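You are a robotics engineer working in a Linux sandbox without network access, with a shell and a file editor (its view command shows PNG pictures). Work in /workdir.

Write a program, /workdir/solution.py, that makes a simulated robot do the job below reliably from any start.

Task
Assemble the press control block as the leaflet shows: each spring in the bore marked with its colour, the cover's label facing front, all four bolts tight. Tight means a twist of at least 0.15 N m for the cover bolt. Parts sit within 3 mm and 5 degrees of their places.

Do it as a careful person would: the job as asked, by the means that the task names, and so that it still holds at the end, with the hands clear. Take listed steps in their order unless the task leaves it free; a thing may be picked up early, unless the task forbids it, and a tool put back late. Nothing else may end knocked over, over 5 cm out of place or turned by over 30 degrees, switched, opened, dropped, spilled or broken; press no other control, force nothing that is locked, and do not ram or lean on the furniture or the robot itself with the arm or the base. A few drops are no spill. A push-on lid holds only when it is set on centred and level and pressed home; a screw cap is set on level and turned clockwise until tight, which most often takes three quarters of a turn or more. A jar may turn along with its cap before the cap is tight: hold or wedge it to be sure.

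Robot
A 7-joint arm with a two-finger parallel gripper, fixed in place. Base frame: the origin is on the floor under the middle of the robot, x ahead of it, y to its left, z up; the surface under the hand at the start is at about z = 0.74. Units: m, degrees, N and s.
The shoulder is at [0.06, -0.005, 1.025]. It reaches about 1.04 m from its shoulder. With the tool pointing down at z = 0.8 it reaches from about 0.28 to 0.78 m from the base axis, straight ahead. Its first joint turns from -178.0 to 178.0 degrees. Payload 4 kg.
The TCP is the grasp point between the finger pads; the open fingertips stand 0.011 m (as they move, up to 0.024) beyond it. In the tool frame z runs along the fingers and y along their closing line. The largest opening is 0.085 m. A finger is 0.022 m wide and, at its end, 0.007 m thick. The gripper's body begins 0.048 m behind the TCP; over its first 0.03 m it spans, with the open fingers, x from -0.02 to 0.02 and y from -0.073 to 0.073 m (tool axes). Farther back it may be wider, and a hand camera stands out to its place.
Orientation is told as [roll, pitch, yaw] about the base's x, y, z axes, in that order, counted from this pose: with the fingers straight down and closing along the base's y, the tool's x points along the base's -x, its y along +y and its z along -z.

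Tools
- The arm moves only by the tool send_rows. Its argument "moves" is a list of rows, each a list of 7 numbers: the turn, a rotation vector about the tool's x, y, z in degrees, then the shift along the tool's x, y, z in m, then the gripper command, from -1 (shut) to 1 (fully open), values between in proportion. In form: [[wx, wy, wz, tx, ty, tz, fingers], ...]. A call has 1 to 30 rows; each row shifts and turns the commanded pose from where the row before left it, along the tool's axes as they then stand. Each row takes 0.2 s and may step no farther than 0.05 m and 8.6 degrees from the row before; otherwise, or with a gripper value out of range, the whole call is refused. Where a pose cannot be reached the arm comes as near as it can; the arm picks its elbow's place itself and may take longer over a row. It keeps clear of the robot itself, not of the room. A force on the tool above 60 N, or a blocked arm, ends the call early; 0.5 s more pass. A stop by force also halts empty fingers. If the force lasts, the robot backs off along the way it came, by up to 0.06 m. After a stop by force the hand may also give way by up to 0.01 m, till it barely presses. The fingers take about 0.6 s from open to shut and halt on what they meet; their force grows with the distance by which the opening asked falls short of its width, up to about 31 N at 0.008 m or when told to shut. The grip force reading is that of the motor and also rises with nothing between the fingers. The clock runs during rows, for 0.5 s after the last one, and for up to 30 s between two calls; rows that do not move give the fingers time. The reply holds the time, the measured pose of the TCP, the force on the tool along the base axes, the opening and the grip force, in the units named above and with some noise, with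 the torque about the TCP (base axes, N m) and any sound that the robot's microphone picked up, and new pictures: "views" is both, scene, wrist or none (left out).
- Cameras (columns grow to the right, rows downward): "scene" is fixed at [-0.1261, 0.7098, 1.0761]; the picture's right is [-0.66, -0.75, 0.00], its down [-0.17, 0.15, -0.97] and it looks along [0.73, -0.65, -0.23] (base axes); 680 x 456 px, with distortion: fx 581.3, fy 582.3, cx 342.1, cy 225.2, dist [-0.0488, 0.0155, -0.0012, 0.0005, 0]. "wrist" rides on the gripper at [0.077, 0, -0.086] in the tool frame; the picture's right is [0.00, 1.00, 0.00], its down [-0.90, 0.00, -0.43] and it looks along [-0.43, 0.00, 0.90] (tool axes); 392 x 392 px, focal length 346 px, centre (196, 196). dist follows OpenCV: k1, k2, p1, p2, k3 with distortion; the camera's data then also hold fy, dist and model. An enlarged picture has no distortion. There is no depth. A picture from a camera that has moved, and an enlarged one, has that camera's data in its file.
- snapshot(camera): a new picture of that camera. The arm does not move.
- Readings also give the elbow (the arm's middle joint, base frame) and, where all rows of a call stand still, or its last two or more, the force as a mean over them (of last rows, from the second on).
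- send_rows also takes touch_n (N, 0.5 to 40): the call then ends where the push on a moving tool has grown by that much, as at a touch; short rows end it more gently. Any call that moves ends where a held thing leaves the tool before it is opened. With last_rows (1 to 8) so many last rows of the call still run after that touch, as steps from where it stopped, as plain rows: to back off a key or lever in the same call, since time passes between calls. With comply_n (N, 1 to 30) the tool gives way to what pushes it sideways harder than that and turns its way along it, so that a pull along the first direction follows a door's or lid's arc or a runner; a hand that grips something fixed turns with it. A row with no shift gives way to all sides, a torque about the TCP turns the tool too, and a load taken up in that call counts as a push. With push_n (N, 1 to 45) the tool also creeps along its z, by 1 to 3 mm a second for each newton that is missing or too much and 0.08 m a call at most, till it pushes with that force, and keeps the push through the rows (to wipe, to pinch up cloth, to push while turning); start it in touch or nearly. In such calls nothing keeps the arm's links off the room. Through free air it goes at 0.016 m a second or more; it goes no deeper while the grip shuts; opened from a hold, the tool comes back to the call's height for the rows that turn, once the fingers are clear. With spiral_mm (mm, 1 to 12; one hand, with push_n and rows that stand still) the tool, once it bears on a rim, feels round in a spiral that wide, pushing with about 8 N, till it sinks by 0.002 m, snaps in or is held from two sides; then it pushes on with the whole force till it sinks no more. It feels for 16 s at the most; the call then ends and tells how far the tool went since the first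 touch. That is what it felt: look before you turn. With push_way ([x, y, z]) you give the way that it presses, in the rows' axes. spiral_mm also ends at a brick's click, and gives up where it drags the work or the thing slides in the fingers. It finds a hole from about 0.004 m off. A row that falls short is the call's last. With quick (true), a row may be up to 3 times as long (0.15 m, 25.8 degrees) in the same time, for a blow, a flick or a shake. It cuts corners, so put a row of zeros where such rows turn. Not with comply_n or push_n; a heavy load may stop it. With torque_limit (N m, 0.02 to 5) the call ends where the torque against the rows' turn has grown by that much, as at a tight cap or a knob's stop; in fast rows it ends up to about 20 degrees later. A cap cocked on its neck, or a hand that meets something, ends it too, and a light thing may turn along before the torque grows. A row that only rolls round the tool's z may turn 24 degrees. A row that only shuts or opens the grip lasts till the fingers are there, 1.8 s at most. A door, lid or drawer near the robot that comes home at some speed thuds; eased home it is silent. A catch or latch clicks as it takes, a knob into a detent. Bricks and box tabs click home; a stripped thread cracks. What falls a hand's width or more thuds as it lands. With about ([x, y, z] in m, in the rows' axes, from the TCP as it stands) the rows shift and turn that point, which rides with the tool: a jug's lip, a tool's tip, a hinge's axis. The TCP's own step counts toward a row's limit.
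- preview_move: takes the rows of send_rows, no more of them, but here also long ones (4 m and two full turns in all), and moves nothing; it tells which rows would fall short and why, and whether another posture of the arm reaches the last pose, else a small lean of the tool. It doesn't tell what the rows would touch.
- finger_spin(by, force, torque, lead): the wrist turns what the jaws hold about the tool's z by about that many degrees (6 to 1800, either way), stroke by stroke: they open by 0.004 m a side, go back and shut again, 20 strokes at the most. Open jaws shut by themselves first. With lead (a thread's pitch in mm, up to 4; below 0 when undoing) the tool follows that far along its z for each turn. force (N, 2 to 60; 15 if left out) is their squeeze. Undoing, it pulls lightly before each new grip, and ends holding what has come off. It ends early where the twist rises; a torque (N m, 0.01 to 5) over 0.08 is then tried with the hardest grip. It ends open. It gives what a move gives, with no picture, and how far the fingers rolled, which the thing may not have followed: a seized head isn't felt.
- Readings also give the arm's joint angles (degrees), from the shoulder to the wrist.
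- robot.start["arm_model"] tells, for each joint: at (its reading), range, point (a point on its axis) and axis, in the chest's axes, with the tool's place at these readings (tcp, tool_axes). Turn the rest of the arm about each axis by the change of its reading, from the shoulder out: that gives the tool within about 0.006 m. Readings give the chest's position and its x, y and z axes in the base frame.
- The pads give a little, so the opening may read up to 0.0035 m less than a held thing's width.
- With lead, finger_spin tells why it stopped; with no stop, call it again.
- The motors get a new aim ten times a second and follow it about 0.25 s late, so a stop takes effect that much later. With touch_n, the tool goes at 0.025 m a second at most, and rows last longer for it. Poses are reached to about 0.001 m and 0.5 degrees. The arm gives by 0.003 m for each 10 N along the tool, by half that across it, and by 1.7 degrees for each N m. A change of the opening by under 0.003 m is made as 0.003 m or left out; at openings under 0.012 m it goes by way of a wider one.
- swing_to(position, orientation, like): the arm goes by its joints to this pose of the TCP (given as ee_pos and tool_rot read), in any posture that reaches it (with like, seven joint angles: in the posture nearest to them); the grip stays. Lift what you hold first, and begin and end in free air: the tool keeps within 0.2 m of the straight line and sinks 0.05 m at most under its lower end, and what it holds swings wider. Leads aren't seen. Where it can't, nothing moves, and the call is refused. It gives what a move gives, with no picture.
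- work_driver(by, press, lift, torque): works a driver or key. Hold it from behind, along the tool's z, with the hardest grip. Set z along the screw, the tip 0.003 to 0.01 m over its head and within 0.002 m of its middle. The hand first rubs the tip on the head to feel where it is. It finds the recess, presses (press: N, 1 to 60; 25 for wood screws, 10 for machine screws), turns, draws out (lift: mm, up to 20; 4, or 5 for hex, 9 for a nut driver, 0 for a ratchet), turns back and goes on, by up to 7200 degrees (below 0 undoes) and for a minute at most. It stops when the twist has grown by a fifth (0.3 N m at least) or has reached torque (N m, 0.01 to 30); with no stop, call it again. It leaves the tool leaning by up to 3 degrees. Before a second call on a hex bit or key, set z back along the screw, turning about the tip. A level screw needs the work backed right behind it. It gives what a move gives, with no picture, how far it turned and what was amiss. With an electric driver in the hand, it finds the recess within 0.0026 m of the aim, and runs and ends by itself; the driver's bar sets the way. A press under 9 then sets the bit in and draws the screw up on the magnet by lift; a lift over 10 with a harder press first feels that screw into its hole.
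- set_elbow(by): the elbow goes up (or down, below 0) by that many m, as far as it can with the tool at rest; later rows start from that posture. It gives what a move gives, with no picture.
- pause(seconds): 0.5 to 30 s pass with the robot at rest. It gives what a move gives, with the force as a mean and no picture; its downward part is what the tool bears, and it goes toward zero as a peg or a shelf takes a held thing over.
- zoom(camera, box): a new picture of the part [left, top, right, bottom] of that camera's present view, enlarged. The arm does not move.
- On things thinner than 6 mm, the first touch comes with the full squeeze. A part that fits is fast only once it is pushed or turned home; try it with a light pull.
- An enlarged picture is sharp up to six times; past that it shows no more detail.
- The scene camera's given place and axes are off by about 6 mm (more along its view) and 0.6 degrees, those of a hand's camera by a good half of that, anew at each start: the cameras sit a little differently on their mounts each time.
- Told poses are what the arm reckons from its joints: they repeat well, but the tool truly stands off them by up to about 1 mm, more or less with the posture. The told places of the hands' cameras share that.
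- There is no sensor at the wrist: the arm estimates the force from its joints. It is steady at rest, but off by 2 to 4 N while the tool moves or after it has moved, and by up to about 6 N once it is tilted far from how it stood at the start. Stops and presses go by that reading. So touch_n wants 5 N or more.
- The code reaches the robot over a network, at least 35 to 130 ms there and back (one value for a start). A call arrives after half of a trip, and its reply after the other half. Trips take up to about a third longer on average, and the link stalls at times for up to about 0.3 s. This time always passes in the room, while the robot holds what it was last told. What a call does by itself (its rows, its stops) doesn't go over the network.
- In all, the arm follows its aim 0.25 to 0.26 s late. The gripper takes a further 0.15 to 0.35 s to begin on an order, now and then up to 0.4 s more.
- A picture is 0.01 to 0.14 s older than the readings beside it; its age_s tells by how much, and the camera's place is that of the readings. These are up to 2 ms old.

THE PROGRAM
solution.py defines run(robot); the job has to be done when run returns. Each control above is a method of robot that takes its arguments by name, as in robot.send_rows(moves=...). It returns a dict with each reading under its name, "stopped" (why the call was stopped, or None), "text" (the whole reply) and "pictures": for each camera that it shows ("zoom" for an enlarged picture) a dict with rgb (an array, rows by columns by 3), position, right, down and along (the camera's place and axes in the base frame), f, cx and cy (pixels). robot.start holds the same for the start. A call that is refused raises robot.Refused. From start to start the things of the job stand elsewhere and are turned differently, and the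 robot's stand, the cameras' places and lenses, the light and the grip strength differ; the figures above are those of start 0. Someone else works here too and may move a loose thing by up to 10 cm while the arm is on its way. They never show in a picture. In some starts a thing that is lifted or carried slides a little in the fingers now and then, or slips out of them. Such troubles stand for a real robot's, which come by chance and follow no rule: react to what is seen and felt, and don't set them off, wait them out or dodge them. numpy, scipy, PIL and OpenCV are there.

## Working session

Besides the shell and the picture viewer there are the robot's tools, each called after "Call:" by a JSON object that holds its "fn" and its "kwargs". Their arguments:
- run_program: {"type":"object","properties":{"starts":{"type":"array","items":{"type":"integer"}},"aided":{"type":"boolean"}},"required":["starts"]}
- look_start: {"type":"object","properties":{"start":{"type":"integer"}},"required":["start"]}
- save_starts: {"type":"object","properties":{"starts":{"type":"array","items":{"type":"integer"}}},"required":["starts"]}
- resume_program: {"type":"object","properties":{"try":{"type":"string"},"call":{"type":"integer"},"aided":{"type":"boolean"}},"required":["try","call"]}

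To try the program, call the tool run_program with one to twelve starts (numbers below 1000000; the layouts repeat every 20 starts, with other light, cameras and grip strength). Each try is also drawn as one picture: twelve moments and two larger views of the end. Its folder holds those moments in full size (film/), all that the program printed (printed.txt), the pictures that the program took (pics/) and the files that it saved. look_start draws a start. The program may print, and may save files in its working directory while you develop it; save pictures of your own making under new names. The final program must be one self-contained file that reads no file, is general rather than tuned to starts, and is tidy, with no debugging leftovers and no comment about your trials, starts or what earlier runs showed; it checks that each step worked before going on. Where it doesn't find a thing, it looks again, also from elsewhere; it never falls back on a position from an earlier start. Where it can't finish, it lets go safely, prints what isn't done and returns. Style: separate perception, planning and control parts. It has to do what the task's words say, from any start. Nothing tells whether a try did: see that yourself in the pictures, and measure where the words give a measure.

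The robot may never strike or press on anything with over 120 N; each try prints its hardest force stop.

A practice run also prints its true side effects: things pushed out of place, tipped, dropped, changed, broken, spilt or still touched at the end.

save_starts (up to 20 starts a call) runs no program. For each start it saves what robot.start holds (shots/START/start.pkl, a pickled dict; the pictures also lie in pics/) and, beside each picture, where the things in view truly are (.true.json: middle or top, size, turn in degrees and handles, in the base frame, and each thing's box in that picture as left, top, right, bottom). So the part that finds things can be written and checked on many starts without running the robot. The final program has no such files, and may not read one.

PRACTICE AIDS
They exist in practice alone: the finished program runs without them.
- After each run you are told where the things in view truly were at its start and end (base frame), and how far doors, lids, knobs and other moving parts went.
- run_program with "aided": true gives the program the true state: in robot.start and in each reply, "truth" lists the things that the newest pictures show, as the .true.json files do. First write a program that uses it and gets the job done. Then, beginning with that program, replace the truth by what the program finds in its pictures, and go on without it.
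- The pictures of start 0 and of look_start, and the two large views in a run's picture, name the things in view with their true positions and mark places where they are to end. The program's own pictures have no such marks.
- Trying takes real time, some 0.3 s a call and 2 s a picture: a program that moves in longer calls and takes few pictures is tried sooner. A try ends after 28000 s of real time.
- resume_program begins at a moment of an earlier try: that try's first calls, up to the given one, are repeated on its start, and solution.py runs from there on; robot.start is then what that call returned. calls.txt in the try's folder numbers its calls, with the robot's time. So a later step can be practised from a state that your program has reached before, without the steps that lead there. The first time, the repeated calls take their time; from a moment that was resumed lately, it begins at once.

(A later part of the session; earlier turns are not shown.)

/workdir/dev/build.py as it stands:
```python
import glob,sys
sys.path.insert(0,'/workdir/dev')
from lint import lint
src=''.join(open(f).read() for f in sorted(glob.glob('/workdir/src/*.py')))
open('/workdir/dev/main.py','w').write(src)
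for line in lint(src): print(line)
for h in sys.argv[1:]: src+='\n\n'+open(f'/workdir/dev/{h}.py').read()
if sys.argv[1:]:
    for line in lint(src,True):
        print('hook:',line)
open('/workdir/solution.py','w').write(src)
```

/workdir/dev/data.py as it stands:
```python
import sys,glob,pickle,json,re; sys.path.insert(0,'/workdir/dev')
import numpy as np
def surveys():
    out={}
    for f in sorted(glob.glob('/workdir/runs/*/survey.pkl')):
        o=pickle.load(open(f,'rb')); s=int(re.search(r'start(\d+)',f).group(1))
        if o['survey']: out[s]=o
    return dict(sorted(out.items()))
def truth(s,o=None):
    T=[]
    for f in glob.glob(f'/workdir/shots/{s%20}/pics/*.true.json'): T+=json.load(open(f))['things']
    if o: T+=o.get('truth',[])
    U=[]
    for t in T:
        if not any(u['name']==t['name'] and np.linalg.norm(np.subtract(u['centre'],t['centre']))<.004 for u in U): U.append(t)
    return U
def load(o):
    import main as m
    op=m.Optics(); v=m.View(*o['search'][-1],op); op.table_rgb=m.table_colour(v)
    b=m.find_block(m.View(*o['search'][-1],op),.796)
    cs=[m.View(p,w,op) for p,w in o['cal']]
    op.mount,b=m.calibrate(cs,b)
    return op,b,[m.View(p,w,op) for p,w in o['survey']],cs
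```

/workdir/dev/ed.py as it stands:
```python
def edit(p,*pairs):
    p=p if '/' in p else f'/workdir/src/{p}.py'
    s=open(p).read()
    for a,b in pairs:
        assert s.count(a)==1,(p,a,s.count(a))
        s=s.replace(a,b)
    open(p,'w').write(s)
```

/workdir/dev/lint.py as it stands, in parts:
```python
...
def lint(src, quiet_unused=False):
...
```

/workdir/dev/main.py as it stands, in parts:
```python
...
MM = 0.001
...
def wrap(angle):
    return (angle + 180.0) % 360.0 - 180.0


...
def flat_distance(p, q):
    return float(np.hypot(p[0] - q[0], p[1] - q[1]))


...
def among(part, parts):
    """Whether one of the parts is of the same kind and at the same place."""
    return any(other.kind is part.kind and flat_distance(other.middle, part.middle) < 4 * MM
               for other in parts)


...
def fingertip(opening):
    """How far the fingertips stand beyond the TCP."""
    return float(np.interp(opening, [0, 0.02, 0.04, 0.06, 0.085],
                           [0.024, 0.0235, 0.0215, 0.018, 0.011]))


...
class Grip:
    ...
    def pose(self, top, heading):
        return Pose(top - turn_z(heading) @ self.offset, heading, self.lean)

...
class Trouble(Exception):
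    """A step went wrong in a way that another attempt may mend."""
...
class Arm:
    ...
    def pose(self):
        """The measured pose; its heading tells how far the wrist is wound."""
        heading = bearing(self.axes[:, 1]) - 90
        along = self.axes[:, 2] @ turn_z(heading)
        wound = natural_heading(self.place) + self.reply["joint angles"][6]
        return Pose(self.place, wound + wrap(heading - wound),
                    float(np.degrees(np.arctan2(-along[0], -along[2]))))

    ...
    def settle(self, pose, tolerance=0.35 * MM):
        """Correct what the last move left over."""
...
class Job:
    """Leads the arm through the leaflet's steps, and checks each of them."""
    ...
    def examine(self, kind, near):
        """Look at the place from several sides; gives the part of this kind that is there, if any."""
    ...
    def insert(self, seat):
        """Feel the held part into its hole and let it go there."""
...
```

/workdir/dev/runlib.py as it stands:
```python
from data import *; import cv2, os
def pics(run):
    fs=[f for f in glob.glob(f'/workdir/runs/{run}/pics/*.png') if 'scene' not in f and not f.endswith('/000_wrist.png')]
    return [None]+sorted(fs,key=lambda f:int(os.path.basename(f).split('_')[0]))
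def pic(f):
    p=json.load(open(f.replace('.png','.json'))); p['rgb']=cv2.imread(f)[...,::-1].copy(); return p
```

```bash
cd /workdir; grep -v "standing\|lead\|ribs" runs/037_start5/trace.txt | sed -n '/STEP poppet in the green/,$p' | head -50 | cut -c1-230; echo; grep -v "standing\|lead\|ribs" runs/037_start4/trace.txt | sed -n '/STEP cage in the blue/,/STEP poppet/p' | cut -c1-230
```

```text
138 p30 STEP poppet in the green bore
143 p31 locate poppet share=0.93 moved=[-0.29, 0.14, 0.0] painted=1.0 
143 p31 plan poppet in the green bore lean=0.0 roll=0.0 top=[442.73, 126.6, 793.7] 
153 p31 took width=17.7 short=0.0 
155 p31 STOP send_rows stopped in row 8: the held thing left the tool; the commanded pose is now the measured one [0.5012, 0.1399, 0.8794] 0.0
155 p31 PRINT poppet in the green bore: it slipped out of the fingers
161 p32 block moved=[-0.04, 0.26, 0.0] yaw=0.01 
185 p44 stock 12 [] 
199 p47 free poppet score=0.58 tilt=82.59 mid=[486.86, 102.68, 751.2] 
199 p47 flat poppet score=0.57 level=739.7 
199 p47 EXAM poppet views=3.0 near=[477.53, 120.66, 748.7] mid=[484.91, 101.49, 748.7] tilt=90.0 az=-70.85 TRUE [0.487, 0.102, 0.749] tilt=89 yaw=-160.0
199 p47 righting lean=-20.0 roll=83.36 width=18.0 down=70.0 to=[407.34, 217.85, 773.76] 
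213 p47 PRINT poppet in the green bore: the fingers met something on their way down
221 p48 block moved=[-0.04, 0.22, 0.0] yaw=0.06 
246 p60 stock 12 [] 
259 p63 free poppet score=0.55 tilt=86.82 mid=[484.69, 101.08, 749.28] 
259 p63 flat poppet score=0.54 level=739.7 
259 p63 EXAM poppet views=3.0 near=[477.48, 120.78, 748.7] mid=[485.76, 101.53, 748.7] tilt=90.0 az=-71.24 TRUE [0.487, 0.102, 0.749] tilt=89 yaw=-160.0
259 p63 righting lean=-20.0 roll=83.74 width=18.0 down=70.0 to=[431.56, 218.23, 773.76] 
270 p63 PRINT poppet in the green bore: the fingers met something on their way down
278 p64 block moved=[-0.08, -0.27, 0.0] yaw=-0.05 
303 p76 stock 12 [] 
311 p76 elbow q=[76.7, 29.1, 57.2, 126.8, -14.2, 19.5, -38.0] to=[53.0, 21.8, 23.4, 125.7, 33.8, 22.9, -86.0] 
318 p79 free poppet score=0.55 tilt=91.86 mid=[485.13, 101.04, 748.6] 
318 p79 flat poppet score=0.55 level=739.7 
318 p79 EXAM poppet views=3.0 near=[477.42, 120.59, 748.7] mid=[485.02, 101.14, 748.7] tilt=90.0 az=-68.87 TRUE [0.487, 0.102, 0.749] tilt=89 yaw=-160.0
318 p79 righting lean=-20.0 roll=81.34 width=18.0 down=70.0 to=[431.57, 218.08, 773.76] 
328 p79 PRINT poppet in the green bore: the fingers met something on their way down
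336 p80 block moved=[0.06, 0.36, 0.0] yaw=0.12 
360 p92 stock 12 [] 
373 p95 free poppet score=0.55 tilt=89.2 mid=[485.19, 101.15, 748.09] 
373 p95 flat poppet score=0.55 level=739.7 
373 p95 EXAM poppet views=3.0 near=[477.44, 120.74, 748.7] mid=[485.02, 101.27, 748.7] tilt=90.0 az=-69.27 TRUE [0.487, 0.102, 0.749] tilt=89 yaw=-160.0
373 p95 righting lean=-20.0 roll=81.75 width=18.0 down=70.0 to=[407.06, 217.8, 773.76] 
383 p95 PRINT poppet in the green bore: the fingers met something on their way down
390 p96 block moved=[0.12, -0.14, 0.0] yaw=-0.04 
415 p108 stock 12 [] 
428 p111 free poppet score=0.55 tilt=92.21 mid=[484.97, 101.05, 748.76] 
428 p111 flat poppet score=0.55 level=739.7 
428 p111 EXAM poppet views=3.0 near=[477.57, 120.67, 748.7] mid=[485.14, 101.24, 748.7] tilt=90.0 az=-69.18 TRUE [0.487, 0.102, 0.749] tilt=89 yaw=-160.0
428 p111 righting lean=-20.0 roll=81.66 width=18.0 down=70.0 to=[431.61, 218.11, 773.76] 
439 p111 PRINT poppet in the green bore: the fingers met something on their way down
447 p112 block moved=[-0.1, -0.18, 0.0] yaw=0.01 
472 p124 stock 12 [] 
485 p127 free poppet score=0.56 tilt=90.63 mid=[483.8, 100.52, 748.02] 
485 p127 flat poppet score=0.55 level=739.7 
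485 p127 EXAM poppet views=3.0 near=[477.46, 118.96, 748.7] mid=[483.69, 100.67, 748.7] tilt=90.0 az=-70.03 TRUE [0.485, 0.102, 0.749] tilt=90 yaw=-160.0
485 p127 righting lean=-20.0 roll=82.48 width=18.0 down=70.0 to=[407.12, 217.55, 773.76] 
497 p127 PRINT poppet in the green bore: the fingers met something on their way down
500 p127 PRINT Not done: poppet in the green bore, poppet in the red bore, poppet in the blue bore, green spring, red spring, blue spring, orifice, dowel 1, dowel 2, cover, bolt 1, bolt 2, bolt 3, bolt 4, tightening bolt 1, tighte

124 p27 STEP cage in the blue bore
129 p28 locate cage share=0.91 moved=[-1.39, 0.24, 0.0] painted=1.0 
129 p28 plan cage in the blue bore lean=25.0 roll=0.0 top=[805.17, 390.37, 793.18] 
137 p28 took width=30.8 short=0.0 
140 p28 STOP send_rows stopped in row 10: the held thing left the tool; the commanded pose is now the measured one [0.7197, 0.163, 0.8817] 0.0
140 p28 PRINT cage in the blue bore: it slipped out of the fingers
147 p29 block moved=[0.26, -0.24, 0.0] yaw=-0.11 
175 p41 stock 12 [] 
187 p44 free cage score=0.43 tilt=12.1 mid=[697.98, 205.49, 769.02] 
187 p44 flat cage score=0.27 level=739.18 
187 p44 EXAM cage views=3.0 near=[656.17, 206.11, 754.68] mid=[697.98, 205.49, 769.02] tilt=12.1 az=156.0 TRUE [0.709, 0.205, 0.756] tilt=90 yaw=-72.0
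187 p44 righting lean=0.0 roll=41.37 width=31.0 down=-12.1 to=[551.3, 280.15, 775.08] 
201 p44 PRINT cage in the blue bore: the fingers met something on their way down
209 p45 block moved=[0.52, -0.08, 0.0] yaw=0.01 
237 p57 stock 12 [] 
248 p60 free cage score=0.41 tilt=168.49 mid=[698.47, 206.39, 768.46] 
248 p60 flat cage score=0.27 level=739.18 
248 p60 EXAM cage views=3.0 near=[656.66, 206.03, 754.68] TRUE [0.71, 0.205, 0.755] tilt=90 yaw=-77.0
258 p63 free cage score=0.4 tilt=97.68 mid=[709.18, 206.78, 757.17] 
258 p63 flat cage score=0.39 level=739.18 
258 p63 EXAM cage views=3.0 near=[695.68, 200.13, 754.68] mid=[709.63, 206.71, 754.68] tilt=90.0 az=-165.02 TRUE [0.71, 0.205, 0.755] tilt=90 yaw=-77.0
258 p63 righting lean=0.0 roll=2.66 width=31.0 down=0.0 to=[543.16, 274.01, 772.58] 
270 p63 took width=30.4 short=0.0 
279 p63 set down short=0.0 
289 p66 free cage score=0.45 tilt=91.3 mid=[539.97, 273.74, 757.77] 
289 p66 flat cage score=0.41 level=739.18 
289 p66 EXAM cage views=3.0 near=[542.5, 274.76, 754.68] mid=[540.08, 273.77, 754.68] tilt=90.0 az=130.78 TRUE [0.542, 0.276, 0.755] tilt=90 yaw=-139.0
289 p66 righting lean=-20.0 roll=100.81 width=31.0 down=70.0 to=[510.97, 306.15, 768.84] 
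305 p66 took width=30.4 short=0.0 
316 p66 elbow q=[96.7, 86.4, 71.7, 80.6, -6.7, 58.6, -98.7] to=[68.1, 65.3, 7.2, 79.2, 58.4, 79.9, -144.0] 
322 p66 set down short=0.0 
335 p69 EXAM cage views=3.0 near=[518.44, 298.7, 766.18] mid=[518.49, 299.3, 766.18] tilt=0.0 az=0.0 TRUE [0.519, 0.299, 0.767] tilt=0 yaw=89.0
347 p72 free poppet score=0.56 tilt=87.71 mid=[643.23, 213.92, 748.31] 
347 p72 flat poppet score=0.55 level=739.18 
347 p72 EXAM poppet views=3.0 near=[625.14, 216.46, 748.18] mid=[643.07, 213.83, 748.18] tilt=90.0 az=169.26 TRUE [0.643, 0.214, 0.749] tilt=90 yaw=81.0
347 p72 righting lean=0.0 roll=117.49 width=55.07 down=0.0 to=[465.09, 105.08, 759.04] 
360 p72 took width=53.9 short=0.0 
369 p72 set down short=0.0 
380 p75 free poppet score=0.49 tilt=92.53 mid=[473.63, 106.37, 748.69] 
380 p75 flat poppet score=0.49 level=739.18 
380 p75 EXAM poppet views=3.0 near=[470.9, 106.59, 748.18] mid=[473.59, 106.45, 748.18] tilt=90.0 az=-77.5 TRUE [0.472, 0.107, 0.749] tilt=90 yaw=-167.0
380 p75 righting lean=-20.0 roll=90.99 width=18.0 down=70.0 to=[470.76, 64.96, 773.23] 
390 p75 took width=17.8 short=0.0 
402 p75 elbow q=[-67.9, 92.8, -76.5, 100.0, 20.4, 54.1, 91.6] to=[-37.4, 59.8, -12.8, 101.1, -50.1, 72.5, 156.1] 
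408 p75 set down short=0.0 
421 p75 elbow q=[85.9, 36.5, 80.0, 128.3, -41.1, 28.8, -9.8] to=[51.5, 17.7, 25.5, 127.3, 33.1, 25.4, -85.2] 
428 p78 EXAM poppet views=3.0 near=[470.96, 82.59, 766.18] mid=[472.03, 83.63, 766.18] tilt=0.0 az=0.0 TRUE [0.472, 0.083, 0.767] tilt=0 yaw=-56.0
435 p79 locate cage share=0.89 moved=[0.21, -0.34, 0.0] painted=1.0 
435 p79 plan cage in the blue bore lean=0.0 roll=0.0 top=[518.7, 298.96, 793.18] 
446 p79 took width=31.1 short=0.0 
450 p80 HAND cage top=[631.24, 42.9, 885.72] heading=264.3 TRUE d=[-0.1, -0.3, 1.3] tilt=0 yaw=140.0
450 p80 marks n=1.0 shift=[-0.71, 0.48, 0.0] 
458 p80 insert short=0.0 entry=36.76 force=[-2.2, -0.9, 0.2] 
462 p81 seated cage share=0.86 height=1.0 slope=2.03 
462 p81 SEAT cage top=[630.34, 43.45, 805.18] TRUE d=[-0.3, 0.5, 0.8] tilt=0 yaw=138.0
462 p81 STEP poppet in the green bore
```

```bash
cd /workdir; awk '$1>198 && $1<216' runs/037_start5/joints.txt | cut -c1-170; grep -n "time\|stopped" runs/037_start5/calls.txt | head -3; awk 'NR>140 && NR<175' runs/037_start5/calls.txt | cut -c1-200; cd dev; python3 - <<'EOF'
from runlib import *
P=pics('037_start5'); Q=pics('037_start4')
ims=[cv2.resize(cv2.imread(f),(392,392)) for f in P[45:48]+[P[48]]+Q[42:45]+[Q[45]]]
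cv2.imwrite('t.png',np.vstack([np.hstack(ims[:4]),np.hstack(ims[4:8])]))
EOF
```

```text
199.0 send_rows [0.4871, 0.0369, 0.8526] [-56.9, 67.1, -61.7, 95.4, 8.3, 57.2, 101.1]
207.4 send_rows [0.4879, 0.0951, 0.8233] [15.3, 39.8, 24.3, 102.2, -40.6, 57.5, -38.2]
208.4 send_rows [0.4878, 0.0943, 0.7969] [14.2, 42.5, 22.9, 103.3, -42.9, 54.1, -35.8]
209.3 send_rows [0.4882, 0.0956, 0.7968] [14.3, 42.6, 22.8, 103.1, -42.7, 54.3, -35.7]
210.3 send_rows [0.4882, 0.0956, 0.7969] [14.3, 42.6, 22.8, 103.1, -42.7, 54.3, -35.7]
211.3 send_rows [0.488, 0.0943, 0.7969] [13.7, 42.5, 22.6, 103.5, -43.3, 54.0, -35.2]
213.2 send_rows [0.4879, 0.0949, 0.772] [13.3, 45.3, 21.3, 103.7, -44.6, 51.3, -33.3]
214.7 send_rows [0.4873, 0.0937, 0.9404] [17.4, 28.7, 27.3, 95.4, -32.3, 71.4, -48.8]
141 176.8 s send_rows
142 176.9 s snapshot
143 178.4 s send_rows
144 178.5 s snapshot
145 180.2 s send_rows
146 180.3 s snapshot
147 182.0 s send_rows
148 182.1 s snapshot
149 183.6 s send_rows
150 183.7 s snapshot
151 185.4 s send_rows
152 185.5 s snapshot
153 192.4 s send_rows
154 193.3 s send_rows
155 193.4 s zoom
156 195.6 s send_rows
157 195.6 s zoom
158 199.0 s send_rows
159 199.1 s zoom
160 207.4 s send_rows
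161 208.4 s send_rows
162 209.3 s send_rows
163 210.3 s send_rows
164 211.3 s send_rows
165 213.2 s send_rows
166 214.7 s send_rows
167 216.1 s send_rows
168 217.8 s send_rows
169 221.2 s send_rows
170 221.3 s snapshot
171 222.1 s send_rows
172 223.0 s send_rows
173 226.2 s send_rows
174 226.2 s snapshot
```

View /workdir/dev/t.png

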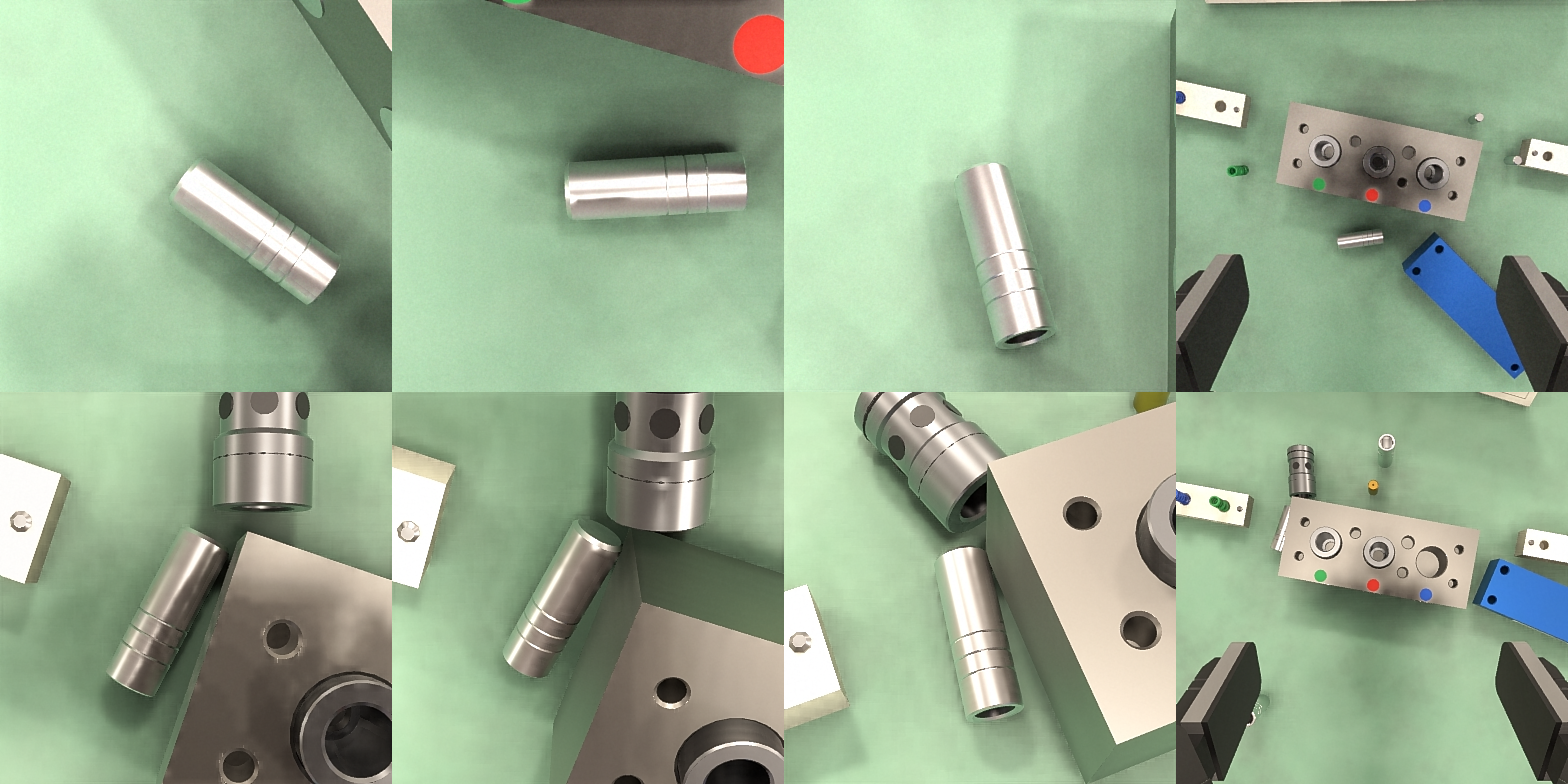

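```bash
cd /workdir; grep "stroke" runs/037_start29/trace.txt | head -9 | cut -c1-200; grep -h "STEP\|SEAT bolt" runs/037_start29/trace.txt | awk '{printf "%s %s %s %s | ", $1,$4,$5,$6}'; echo; cat dev/h_stats.py; cat dev/exam.py dev/check_plan.py dev/check_right.py
```

```text
571 p74 stroke False turned=239.98 w=[13.2, 13.2, 13.2] grip=20.1 f=[-1.5, 0.0, -4.2] q=-111.3 
589 p74 stroke False turned=240.28 w=[13.2, 13.2, 13.2] grip=21.1 f=[-4.4, -2.5, -0.3] q=-111.5 
606 p74 stroke False turned=240.18 w=[13.2, 13.2, 13.2] grip=20.9 f=[-3.6, -2.3, -1.2] q=-111.2 
622 p74 stroke False turned=240.28 w=[13.2, 13.2, 13.2] grip=20.3 f=[-2.2, 1.2, -0.7] q=-113.7 
638 p74 stroke False turned=239.98 w=[11.5, 12.3, 13.2] grip=20.3 f=[-1.9, 0.3, 0.9] q=-111.9 
650 p74 stroke False turned=19.98 w=[12.9, 11.5, 13.2] grip=20.6 f=[-1.3, 0.9, 1.9] q=-25.3 
674 p76 stroke False turned=240.31 w=[12.9, 12.9, 12.9] grip=20.8 f=[-5.2, -2.4, -1.3] q=-107.4 
692 p76 stroke False turned=240.51 w=[12.9, 12.9, 12.9] grip=20.9 f=[-1.7, 0.4, -4.2] q=-107.3 
709 p76 stroke False turned=240.61 w=[12.9, 12.9, 12.9] grip=20.6 f=[1.1, 0.4, -2.2] q=-105.9 
0 survey   | 50 cage in the | 83 cage in the | 111 cage in the | 141 poppet in the | 168 poppet in the | 198 poppet in the | 226 green spring  | 255 red spring  | 283 blue spring  | 310 orifice   | 338 dowel 1  | 364 dowel 2  | 395 cover   | 424 bolt 1  | 457 bolt top=[647.93, 82.71, | 457 bolt 2  | 486 bolt top=[611.23, -81.54, | 486 bolt 3  | 515 bolt top=[611.79, 82.75, | 515 bolt 4  | 546 bolt top=[647.28, -81.96, | 546 tightening bolt 1 | 653 bolt top=[648.02, 82.46, | 653 tightening bolt 2 | 752 bolt top=[611.99, -81.37, | 752 tightening bolt 3 | 852 bolt top=[611.46, 82.53, | 852 tightening bolt 4 | 960 bolt top=[647.68, -81.37, | 
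def _watch(robot):
    known=_S.setdefault('known',[])
    for t in _S['truth']:
        c=np.array(t['centre'])
        if not any(k[0]==t['name'] and np.linalg.norm(k[1]-c)<.002 for k in known):
            known.append((t['name'],c))
            if _S.get('armed') and t['foot_top_z'][0]<.775 and np.linalg.norm(c[:2]-_S['job'].bench.block.origin[:2])>.03 and _S['job'].bench.block.solid.beside(c)>0 or _S.get('armed') and 'block' in t['name']:
                _out('NEW',t['name'],c,'tilt',t.get('tilt'),'yaw',t.get('yaw'))
_view_of=Arm.view_of
def _vo(self,picture):
    _watch(None); return _view_of(self,picture)
Arm.view_of=_vo
def _run(robot):
    job=Job(robot); _S['job']=job; arm=job.arm
    for t in robot.start.get('truth',[]): _S.setdefault('known',[]).append((t['name'],np.array(t['centre'])))
    job.attempt('survey',job.explore); _S['armed']=True
    steps=[(s.name,job.fit_part,s) for s in assembly_seats(job.bench.block)]+[('cover',job.fit_cover)]+[(s.name,job.fit_part,s) for s in bolt_seats()]
    for name,step,*a in steps:
        for _ in range(2):
            try:
                if job.stale: job.survey_again()
                step(*a); break
            except Dropped as e:
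                print(name,'DROP at',np.round(arm.place,3),'home',np.round(job.load.home,3),'lean',job.load.grip.lean); job.load=None; job.stale=True; break
            except Trouble as e:
                print(name,e)
                try: job.recover()
                except Trouble as e: print('recover',e); job.load=None; job.stale=True
    job.rise()
from data import *
import cv2, main as m
KINDS={k.name:k for k in m.PARTS_LIST}
NAME={'cage':'valve cage','poppet':'hollow poppet','dowel':'dowel pin','orifice':'brass orifice','bolt':'cover bolt','cover':'control cover',**{f'{c} spring':f'{c} poppet spring' for c in m.COLOURS}}
def bench_of(d):
    P=lambda s:m.Prism(m.Frame(s[0],s[1]),s[2],s[3])
    return m.Bench(m.Block(*d['block']),d['leaflet'] and m.Leaflet(m.Frame(*d['leaflet'])),d['cover'] and m.Frame(*d['cover']),[P(s) for s in d['racks']],[P(s) for s in d['key']],[m.Part(KINDS[n],t,a) for n,t,a in d['parts']],d['free'],[m.Seat(KINDS[n],h,'') for n,h in d['filled']],d['covered'])
def exams(pat='*'):
    for f in sorted(glob.glob(f'/workdir/runs/{pat}/exam.pkl')):
        for i,e in enumerate(pickle.load(open(f,'rb'))):
            op=m.Optics(*e['optics']); e['id']=f.split('/')[-2]+':%d'%i
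            e['V']=[m.View(p,w,op) for p,w in e['views']]; e['B']=bench_of(e['bench']); e['K']=KINDS.get(e['kind'])
            T=[t for t in e['truth'] if NAME[e['kind']] in t['name']]
            e['T']=min(T,key=lambda t:np.linalg.norm(t['centre']-e['near'])) if T else None
            if e['T'] and np.linalg.norm(e['T']['centre']-e['near'])>.06: e['T']=None
            yield e
def sheet(ims,n=6,size=260,out='/workdir/dev/t.png'):
    ims=[cv2.resize(a,(size,size),interpolation=cv2.INTER_AREA) for a in ims]
    while len(ims)%n: ims.append(ims[0]*0)
    cv2.imwrite(out,np.vstack([np.hstack(ims[i:i+n]) for i in range(0,len(ims),n)])[...,::-1])
from exam import *; from main import *; import time
for s,d in pickle.load(open('benches.pkl','rb')).items():
    if len(sys.argv)>1 and str(s) not in sys.argv[1:]: continue
    bench=bench_of(d); b=bench.block; out=[]; t0=time.time(); worst=1
    out.append('sv%d cal%d'%(len(survey_poses(b)),len(with_room(bench,calibration_poses(b),hand_spheres(.085)))))
    for seat in assembly_seats(b)+[None]+bolt_seats():
        if seat is None:
            p=plan_cover(bench); out.append('C%d/%d/%d/v%d'%(p[0].lean,p[1],p[2]*1000,len(side_views(bench,bench.cover))) if p else 'NOCOVER'); bench.cover=None; bench.covered=True; continue
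        p=plan_transfer(bench,seat,[q for q in bench.parts if q.kind is seat.kind])
        if not p: out.append('FAIL'+seat.kind.name); continue
        part,h,grip=p; pl=plan_placing(bench,seat,grip); bench.parts.remove(part); w=2*seat.kind.radius
        take=grip.pose(part.top,h); room=clearance([take],hand_spheres(w+.008),bench.solids(),b.table)[0]
        sp=np.vstack([hand_spheres(w),Grasp(take,w,part.spheres).held_spheres])
        r=plan_route(bench,take,grip.pose(seat.hover(b),pl[0]),sp); rr=clearance(r[:-1],sp,bench.solids(),b.table).min() if r[:-1] else 1; worst=min(worst,rr)
        out.append('%d%s%s%s%s'%(grip.lean,(lambda a:'a%d'%round(a*1000) if abs(a)>.001 else '')(grip.offset[0]-top_grip(w,seat.kind.grip_depth,grip.lean).offset[0]),'!%d'%(room*1000) if room<.006 else '','d%d'%(pl[1]*1000) if pl[1]>.013 else '','U' if not all(reachable(q,.008) for q in r) else ''))
        bench.filled.append(seat)
    print(s,'%.0fs'%(time.time()-t0),'%.0f'%(worst*1000),*out)
from exam import *; from main import *; import time, collections
rng=np.random.default_rng(int(sys.argv[1])); C=collections.Counter(); fails=[]; tmax=0
B=pickle.load(open('benches.pkl','rb'))
for n in range(int(sys.argv[2])):
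    s=int(rng.integers(20)); bench=bench_of(B[s]); part=bench.parts.pop(rng.integers(16)); K=part.kind; table=bench.block.table
    while True:
        c=part.top+np.r_[rng.normal(0,.035,2),0]; ax=turn_z(rng.uniform(0,360))@turn_y(K.lying_tilt)@UP
        if not K.ends_alike and K is not BOLT and rng.random()<.1: ax=-UP
        p=Part(K,c+ax*K.length/2,ax).resting(table)
        racks=[r for r in bench.racks if r.beside(p.middle)<-.004]
        if racks: p=p.resting(racks[0].frame.origin[2])
        sp=p.spheres
        if min((q.distance(sp[:,:3])-sp[:,3]).min() for q in bench.solids())>-.0003: break
    p0=p; steps=[]
    for k in range(5):
        if p.tilt<1 and any(grasps_of(bench,Part(K,p.top))): break
        t=time.time(); plan=plan_righting(bench,p); tmax=max(tmax,time.time()-t)
        if not plan: steps.append('X'); break
        g,r=plan; p=carried(p,g.pose,r); steps.append('%d>%d(r%.2f,az%d)%s'%(g.pose.lean,r.lean,flat_distance(p.middle,SHOULDER),wrap(bearing(p.axis)-bearing(p.middle-SHOULDER)),'o'*int(abs(g.width-2*K.radius)>1e-6)))
        if K.ends_alike and p.tilt>90: p=p.reversed()
    else: steps.append('LOOP')
    C[len(steps) if steps[-1] not in('X','LOOP') else steps[-1]]+=1
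    if len(steps)>2 or steps[-1] in('X','LOOP'):
        sp=p0.spheres; near=sorted((round(float((q.distance(sp[:,:3])-sp[:,3]).min()*1000)),round(float((q.frame.origin[2]-table)*1000))) for q in bench.solids())[:3]
        print(s,K.name,'r=%.2f z=%.0f'%(flat_distance(p0.middle,SHOULDER),(p0.lowest-table)*1000),'az=%.0f'%wrap(bearing(p0.axis)-bearing(p0.middle-SHOULDER)),steps,near)
print(C,tmax)
```

```bash
cd /workdir && python3 - <<'EOF'
import sys; sys.path.insert(0,'dev')
from ed import edit
edit('g_plan',('''    spheres += [(0, 0, z, 0.05) for z''','''    link = np.linspace((opening / 2 + 0.0255, fingertip(opening) - 0.051), (0.06, fingertip(opening) - 0.096), 8)
    spheres += [(x, side * y, z, 0.0075) for x in (-0.007, 0.007) for side in (1, -1) for y, z in link]
    spheres += [(0, 0, z, 0.05) for z'''),
('''def cramp_cost(room):''','''def barred(bench, pose):
    """Whether the hand has been stopped before on its way down to much the same pose."""
    return any(flat_distance(pose.place, other.place) < 0.015 and abs(pose.lean - other.lean) < 12
               and abs(wrap(pose.heading - other.heading)) < 18 for other in bench.blocked)


def cramp_cost(room):'''),
('''+ 0.12 * lean + 0.5 * abs(ahead) / MM)''','''+ [30 * barred(bench, pose) for pose in poses] + 0.12 * lean + 0.5 * abs(ahead) / MM)'''),
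('''    hopeless = set()
    for _, grasp, lean, end in sorted(options, key=lambda option: option[0]):''','''    hopeless = set()
    for _, grasp, lean, end in sorted(options, key=lambda option: option[0] + 60 * barred(bench, option[1].pose)):'''))
edit('d_survey',("    filled: list = field(default_factory=list)\n    covered: bool = False\n","    filled: list = field(default_factory=list)\n    covered: bool = False\n    blocked: list = field(default_factory=list)\n"))
edit('i_job',('''        if short > 2.5 * MM:
            raise Trouble("the fingers met something on their way down")
        self.arm.settle(grasp''','''        if short > 2.5 * MM:
            self.bench.blocked.append(grasp.pose)
            raise Trouble("the fingers met something on their way down")
        self.arm.settle(grasp'''),
('''    def examine(self, kind, near):''','''    def examine(self, kind, near, again=True):'''),
('''        return None if not part or among(part, self.bench.parts) else part
''','''        if not part or among(part, self.bench.parts):
            return None
        off_centre = part.tilt > 0 and flat_distance(part.middle, near) > 0.025
        return self.examine(kind, part.middle, again=False) if off_centre and again else part
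'''))
EOF
python3 dev/build.py h_debug; cd dev; nproc; (python3 check_plan.py 0 1 2 3 4 5 6 7 8 9 > r0.txt & python3 check_plan.py 10 11 12 13 14 15 16 17 18 19 > r1.txt & python3 check_right.py 1 80 > r2.txt; wait); cat r0.txt r1.txt r2.txt
```

```text
2
0 7s 13 sv12 cal8 0 0 10 0 0 10d14 0 0 0 10 0 0 C0/90/7/v21 0 0 0 0
1 6s 15 sv12 cal8 0 0 0 0 0 31d14 0 0 0 10 0 0 C0/90/7/v20 0 0 0 0
2 6s 14 sv12 cal8 0 0 10 0 0 10d14 0 0 0 0 10 18 C0/-90/7/v17 0 0 10 10
3 5s 16 sv12 cal8 0 0 18 0 10d14 18d14 0 0 0 10 0 0 C0/90/7/v19 0 0 0 0
4 9s 16 sv12 cal8 0 10 31d14 0 0 0 0 10 0 10 0 10 C0/-90/7/v18 0 0 0 10
5 9s 15 sv12 cal8 0 0 10 0 18d14 31d14 0 0 0 10 0 0a-7 C0/90/7/v18 0 0 0 0
6 5s 17 sv12 cal8 0 0 0 0 0 18d14 0 0 0 10 0 10 C0/-90/7/v19 0 0 0 0
7 6s 16 sv12 cal8 0 0 0 0 0 0 0 0 0 10a7!4 0 0 C0/90/3/v17 0 0 0 0
8 5s 13 sv12 cal8 0 0 18 0 0 25d14 0 0 0 10 0 0 C0/-90/3/v21 0 0 0 0
9 5s 16 sv12 cal8 0 0 10 0 0 31d14 0 0 0 10 0 25 C0/-90/7/v17 0 10 10 10
10 6s 16 sv12 cal8 0 0 10 0 0 10d14 0 0 0 10 0 0 C0/90/7/v18 0 0 0 0
11 6s 16 sv12 cal8 0 0 0 0 0 25d14 0 0 0 10 0 0 C0/-90/7/v17 0 0 0 0
12 6s 16 sv12 cal8 0 18 25 0 0 0 0 0 0 18 0 0a-4 C0/90/7/v27 0 0 0 0
13 5s 17 sv12 cal8 0 0 18 0 0 0 0 0 0 10 0 0 C0/-90/7/v19 0 0 10 10
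14 5s 16 sv12 cal8 0 0 10 0 10d14 37d14 0 0 0 10 0 0 C0/90/3/v18 0 0 0 0
15 8s 16 sv12 cal8 0 0 18 0 0 0 0 0 0 10 0 10 C0/-90/7/v18 0 0 0 0
16 6s 15 sv12 cal8 0 0 0 0 0 31d14 0 10 10 10 0 0 C0/90/7/v27 0 0 0 0
17 5s 16 sv12 cal8 0 0 0 0 0 18d14 0 0 0 10 0 10 C0/90/7/v17 0 0 0 0
18 5s 15 sv12 cal8 0 10 25 0 0 10d14 0 0 0 10 0 0 C0/90/7/v20 0 0 0 10
19 5s 15 sv12 cal8 0 0 0 0 0 18d14 0 0 0 0 10 0a7!4 C0/90/7/v23 0 10 10 10
12 cage r=0.86 z=0 az=150 ['X'] [(46, 54), (51, 0), (168, 18)]
Counter({2: 46, 1: 33, 'X': 1}) 1.7701001167297363
```

```bash
cd /workdir && python3 dev/build.py h_debug && grep -n "barred\|off_centre" src/*.py | cut -c1-160
cat dev/embed.py dev/h_drop.py dev/h_lay.py | head -120
```

```text
src/g_plan.py:161:def barred(bench, pose):
src/g_plan.py:214:                     + [30 * barred(bench, pose) for pose in poses] + 0.12 * lean + 0.5 * abs(ahead) / MM)
src/g_plan.py:409:    for _, grasp, lean, end in sorted(options, key=lambda option: option[0] + 60 * barred(bench, option[1].pose)):
src/i_job.py:181:        off_centre = part.tilt > 0 and flat_distance(part.middle, near) > 0.025
src/i_job.py:182:        return self.examine(kind, part.middle, again=False) if off_centre and again else part
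"""python3 embed.py RUN STEPNAME -> dev/h_state.py with STATE literal"""
import sys,pickle,base64,zlib
e=[s for s in pickle.load(open(f'/workdir/runs/{sys.argv[1]}/states.pkl','rb')) if s['name']==sys.argv[2]][0]
print(e['t'])
s=base64.b64encode(zlib.compress(pickle.dumps(e))).decode()
open('/workdir/dev/h_state.py','w').write(f'''
import base64 as _b64, zlib as _z
STATE=_pk.loads(_z.decompress(_b64.b64decode("{s}")))
KINDS={{k.name:k for k in PARTS_LIST}}
def bench_of(d):
    P=lambda s:Prism(Frame(s[0],s[1]),s[2],s[3])
    return Bench(Block(*d['block']),d['leaflet'] and Leaflet(Frame(*d['leaflet'])),d['cover'] and Frame(*d['cover']),[P(s) for s in d['racks']],[P(s) for s in d['key']],[Part(KINDS[n],t,a) for n,t,a in d['parts']],d['free'],[Seat(KINDS[n],h,'') for n,h in d['filled']],d['covered'])
def resumed(robot):
    job=Job(robot); job.arm.optics=Optics(*STATE['optics']); job.bench=bench_of(STATE['bench']); job.arm.bias=STATE['bias']; job.arm.note(job.arm.reply)
    return job
''')
import pickle
def _run(robot):
    job=Job(robot); arm=job.arm; job.explore(); rng=np.random.default_rng(int(abs(robot.start['pictures']['scene']['position'][0])*1e4))
    seats=assembly_seats(job.bench.block)+bolt_seats(); out={'drops':[],'survey':[],'close':[],'truth':[]}
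    for i in (0,1,3,4,5,6,7,8,9,10,11,12,13,14):
        try: job.fetch(seats[i])
        except Trouble as e: _out('skip',e); arm.move(arm.pose.at_height(.9)); continue
        home=job.load.home; p=arm.pose; h=rng.uniform(.04,.13); out['drops'].append((seats[i].kind.name,home,h))
        try: arm.move(p.moved(UP*h+np.r_[rng.normal(0,.008,2),0]*(h>.08)))
        except Dropped: pass
        job.let_go()
    job.rise(); arm.open_to(FULL_OPENING)
    def keep(k,f,**a):
        r=f(camera='wrist',**a); out[k].append((list(r['pictures'].values())[0],arm.opening)); return r
    for pose in survey_poses(job.bench.block):
        arm.move(*sweep(arm.pose,pose),rest=1); r=keep('survey',robot.snapshot)
        for t in r['truth']:
            if not any(np.linalg.norm(np.subtract(u['centre'],t['centre']))<.004 for u in out['truth']): out['truth'].append(t)
    out.update(optics=(arm.optics.mount,arm.optics.table_rgb),block=(job.bench.block.origin,job.bench.block.yaw,job.bench.block.bore_y),leaflet=(job.bench.leaflet.frame.origin,job.bench.leaflet.frame.yaw))
    pickle.dump(out,open('lying.pkl','wb'))
    def grab(t,tag):
        v=arm.look_closely(np.array(t['centre']),.04)
        out['close'].append((t,tag,dict(rgb=v.rgb.astype(np.uint8),f=v.focal,cx=v.centre[0],cy=v.centre[1],position=v.told_place,right=v.told_axes[:,0],down=v.told_axes[:,1],along=v.told_axes[:,2]),arm.opening)); return v
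    for t in out['truth']:
        if not any(n in t['name'] for n in _NAME.values()) or t.get('tilt',0)<15: continue
        c=np.array(t['centre'])
        try:
            for pose in with_room(job.bench,[overview(c,.24)],job.spheres()):
                job.travel(pose); v=grab(t,'top')
                if not any(n in t['name'] for n in ('hollow','orifice','cage')): continue
                g=level_shifts(.032,.001); m=v.sample(v.shade('brass' if 'orif' in t['name'] else 'grey'),c+g)>.5
                if m.sum()<20: continue
                a=bearing(np.linalg.eigh(np.cov(g[m,:2].T))[1][:,1])
                for d in (0,180):
                    ps=[unwound(viewpoint(c,.24,a+d,0)),unwound(viewpoint(c,.24,a+d+180,52))]
                    for pose in with_room(job.bench,[p for p in ps if workable(p,0)],job.spheres())[:1]:
                        job.travel(pose); grab(t,'end')
        except Trouble as e: _out('skip',e)
    pickle.dump(out,open('lying.pkl','wb'))
def _run(robot):
    job=Job(robot); arm=job.arm; job.explore(); bench=job.bench
    for kind in (POPPET,CAGE,DOWEL,BOLT,ORIFICE,SPRINGS['red']):
      try:
        part=min((p for p in bench.parts if p.kind is kind),key=lambda p:abs(flat_distance(p.top,SHOULDER)-.55))
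        bench.parts.remove(part); part=job.examine(kind,part.top)
        if not part: continue
        for k in range((2,2,1,1,1,1)[[POPPET,CAGE,DOWEL,BOLT,ORIFICE,SPRINGS['red']].index(kind)]):
            if k==0:
                opts=[o for o in crosswise_grasps(part) if o[0]>20]
                import builtins; orig=crosswise_grasps; globals()['crosswise_grasps']=lambda p:[o for o in orig(p) if o[0]>20]
                plan=plan_righting(bench,part); globals()['crosswise_grasps']=orig
            else: plan=plan_righting(bench,part.reversed())
            if not plan: _out('no plan'); break
            grasp,release=plan
            trace("laying",lean=grasp.pose.lean,roll=roll_of(grasp.pose),down=release.lean,to=release.place*1000)
            arm.fingers=arm.finger_command(grasp.width+2*grasp.gap)
            job.travel(grasp.pose.moved(UP*(part.solid.frame.origin[2]-part.lowest+.012))); job.take(grasp); job.set_down(release)
            part=carried(part,grasp.pose,release); _out('expect',np.round(part.middle,3),round(part.tilt),round(bearing(part.axis)))
            _ex_n=len(_ex); seen=job.examine(kind,part.middle); _ex[-1]['expect']=(part.top,part.axis); _pk.dump(_ex,open('exam.pkl','wb'))
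        if kind in (POPPET,CAGE): bench.parts.append(part)
        else: job.retrieve(kind,part.middle)
      except Trouble as e:
        _out('trouble',e)
        if job.held: job.let_go()
        job.rise()
```

```bash
cd /workdir && cat > dev/h_loose.py <<'EOF'
_steps=Job.steps
Job.steps=lambda self:_steps(self)[:-4]
ATTEMPTS=5
EOF
python3 dev/build.py h_debug h_loose
```

```text
(no output)
```

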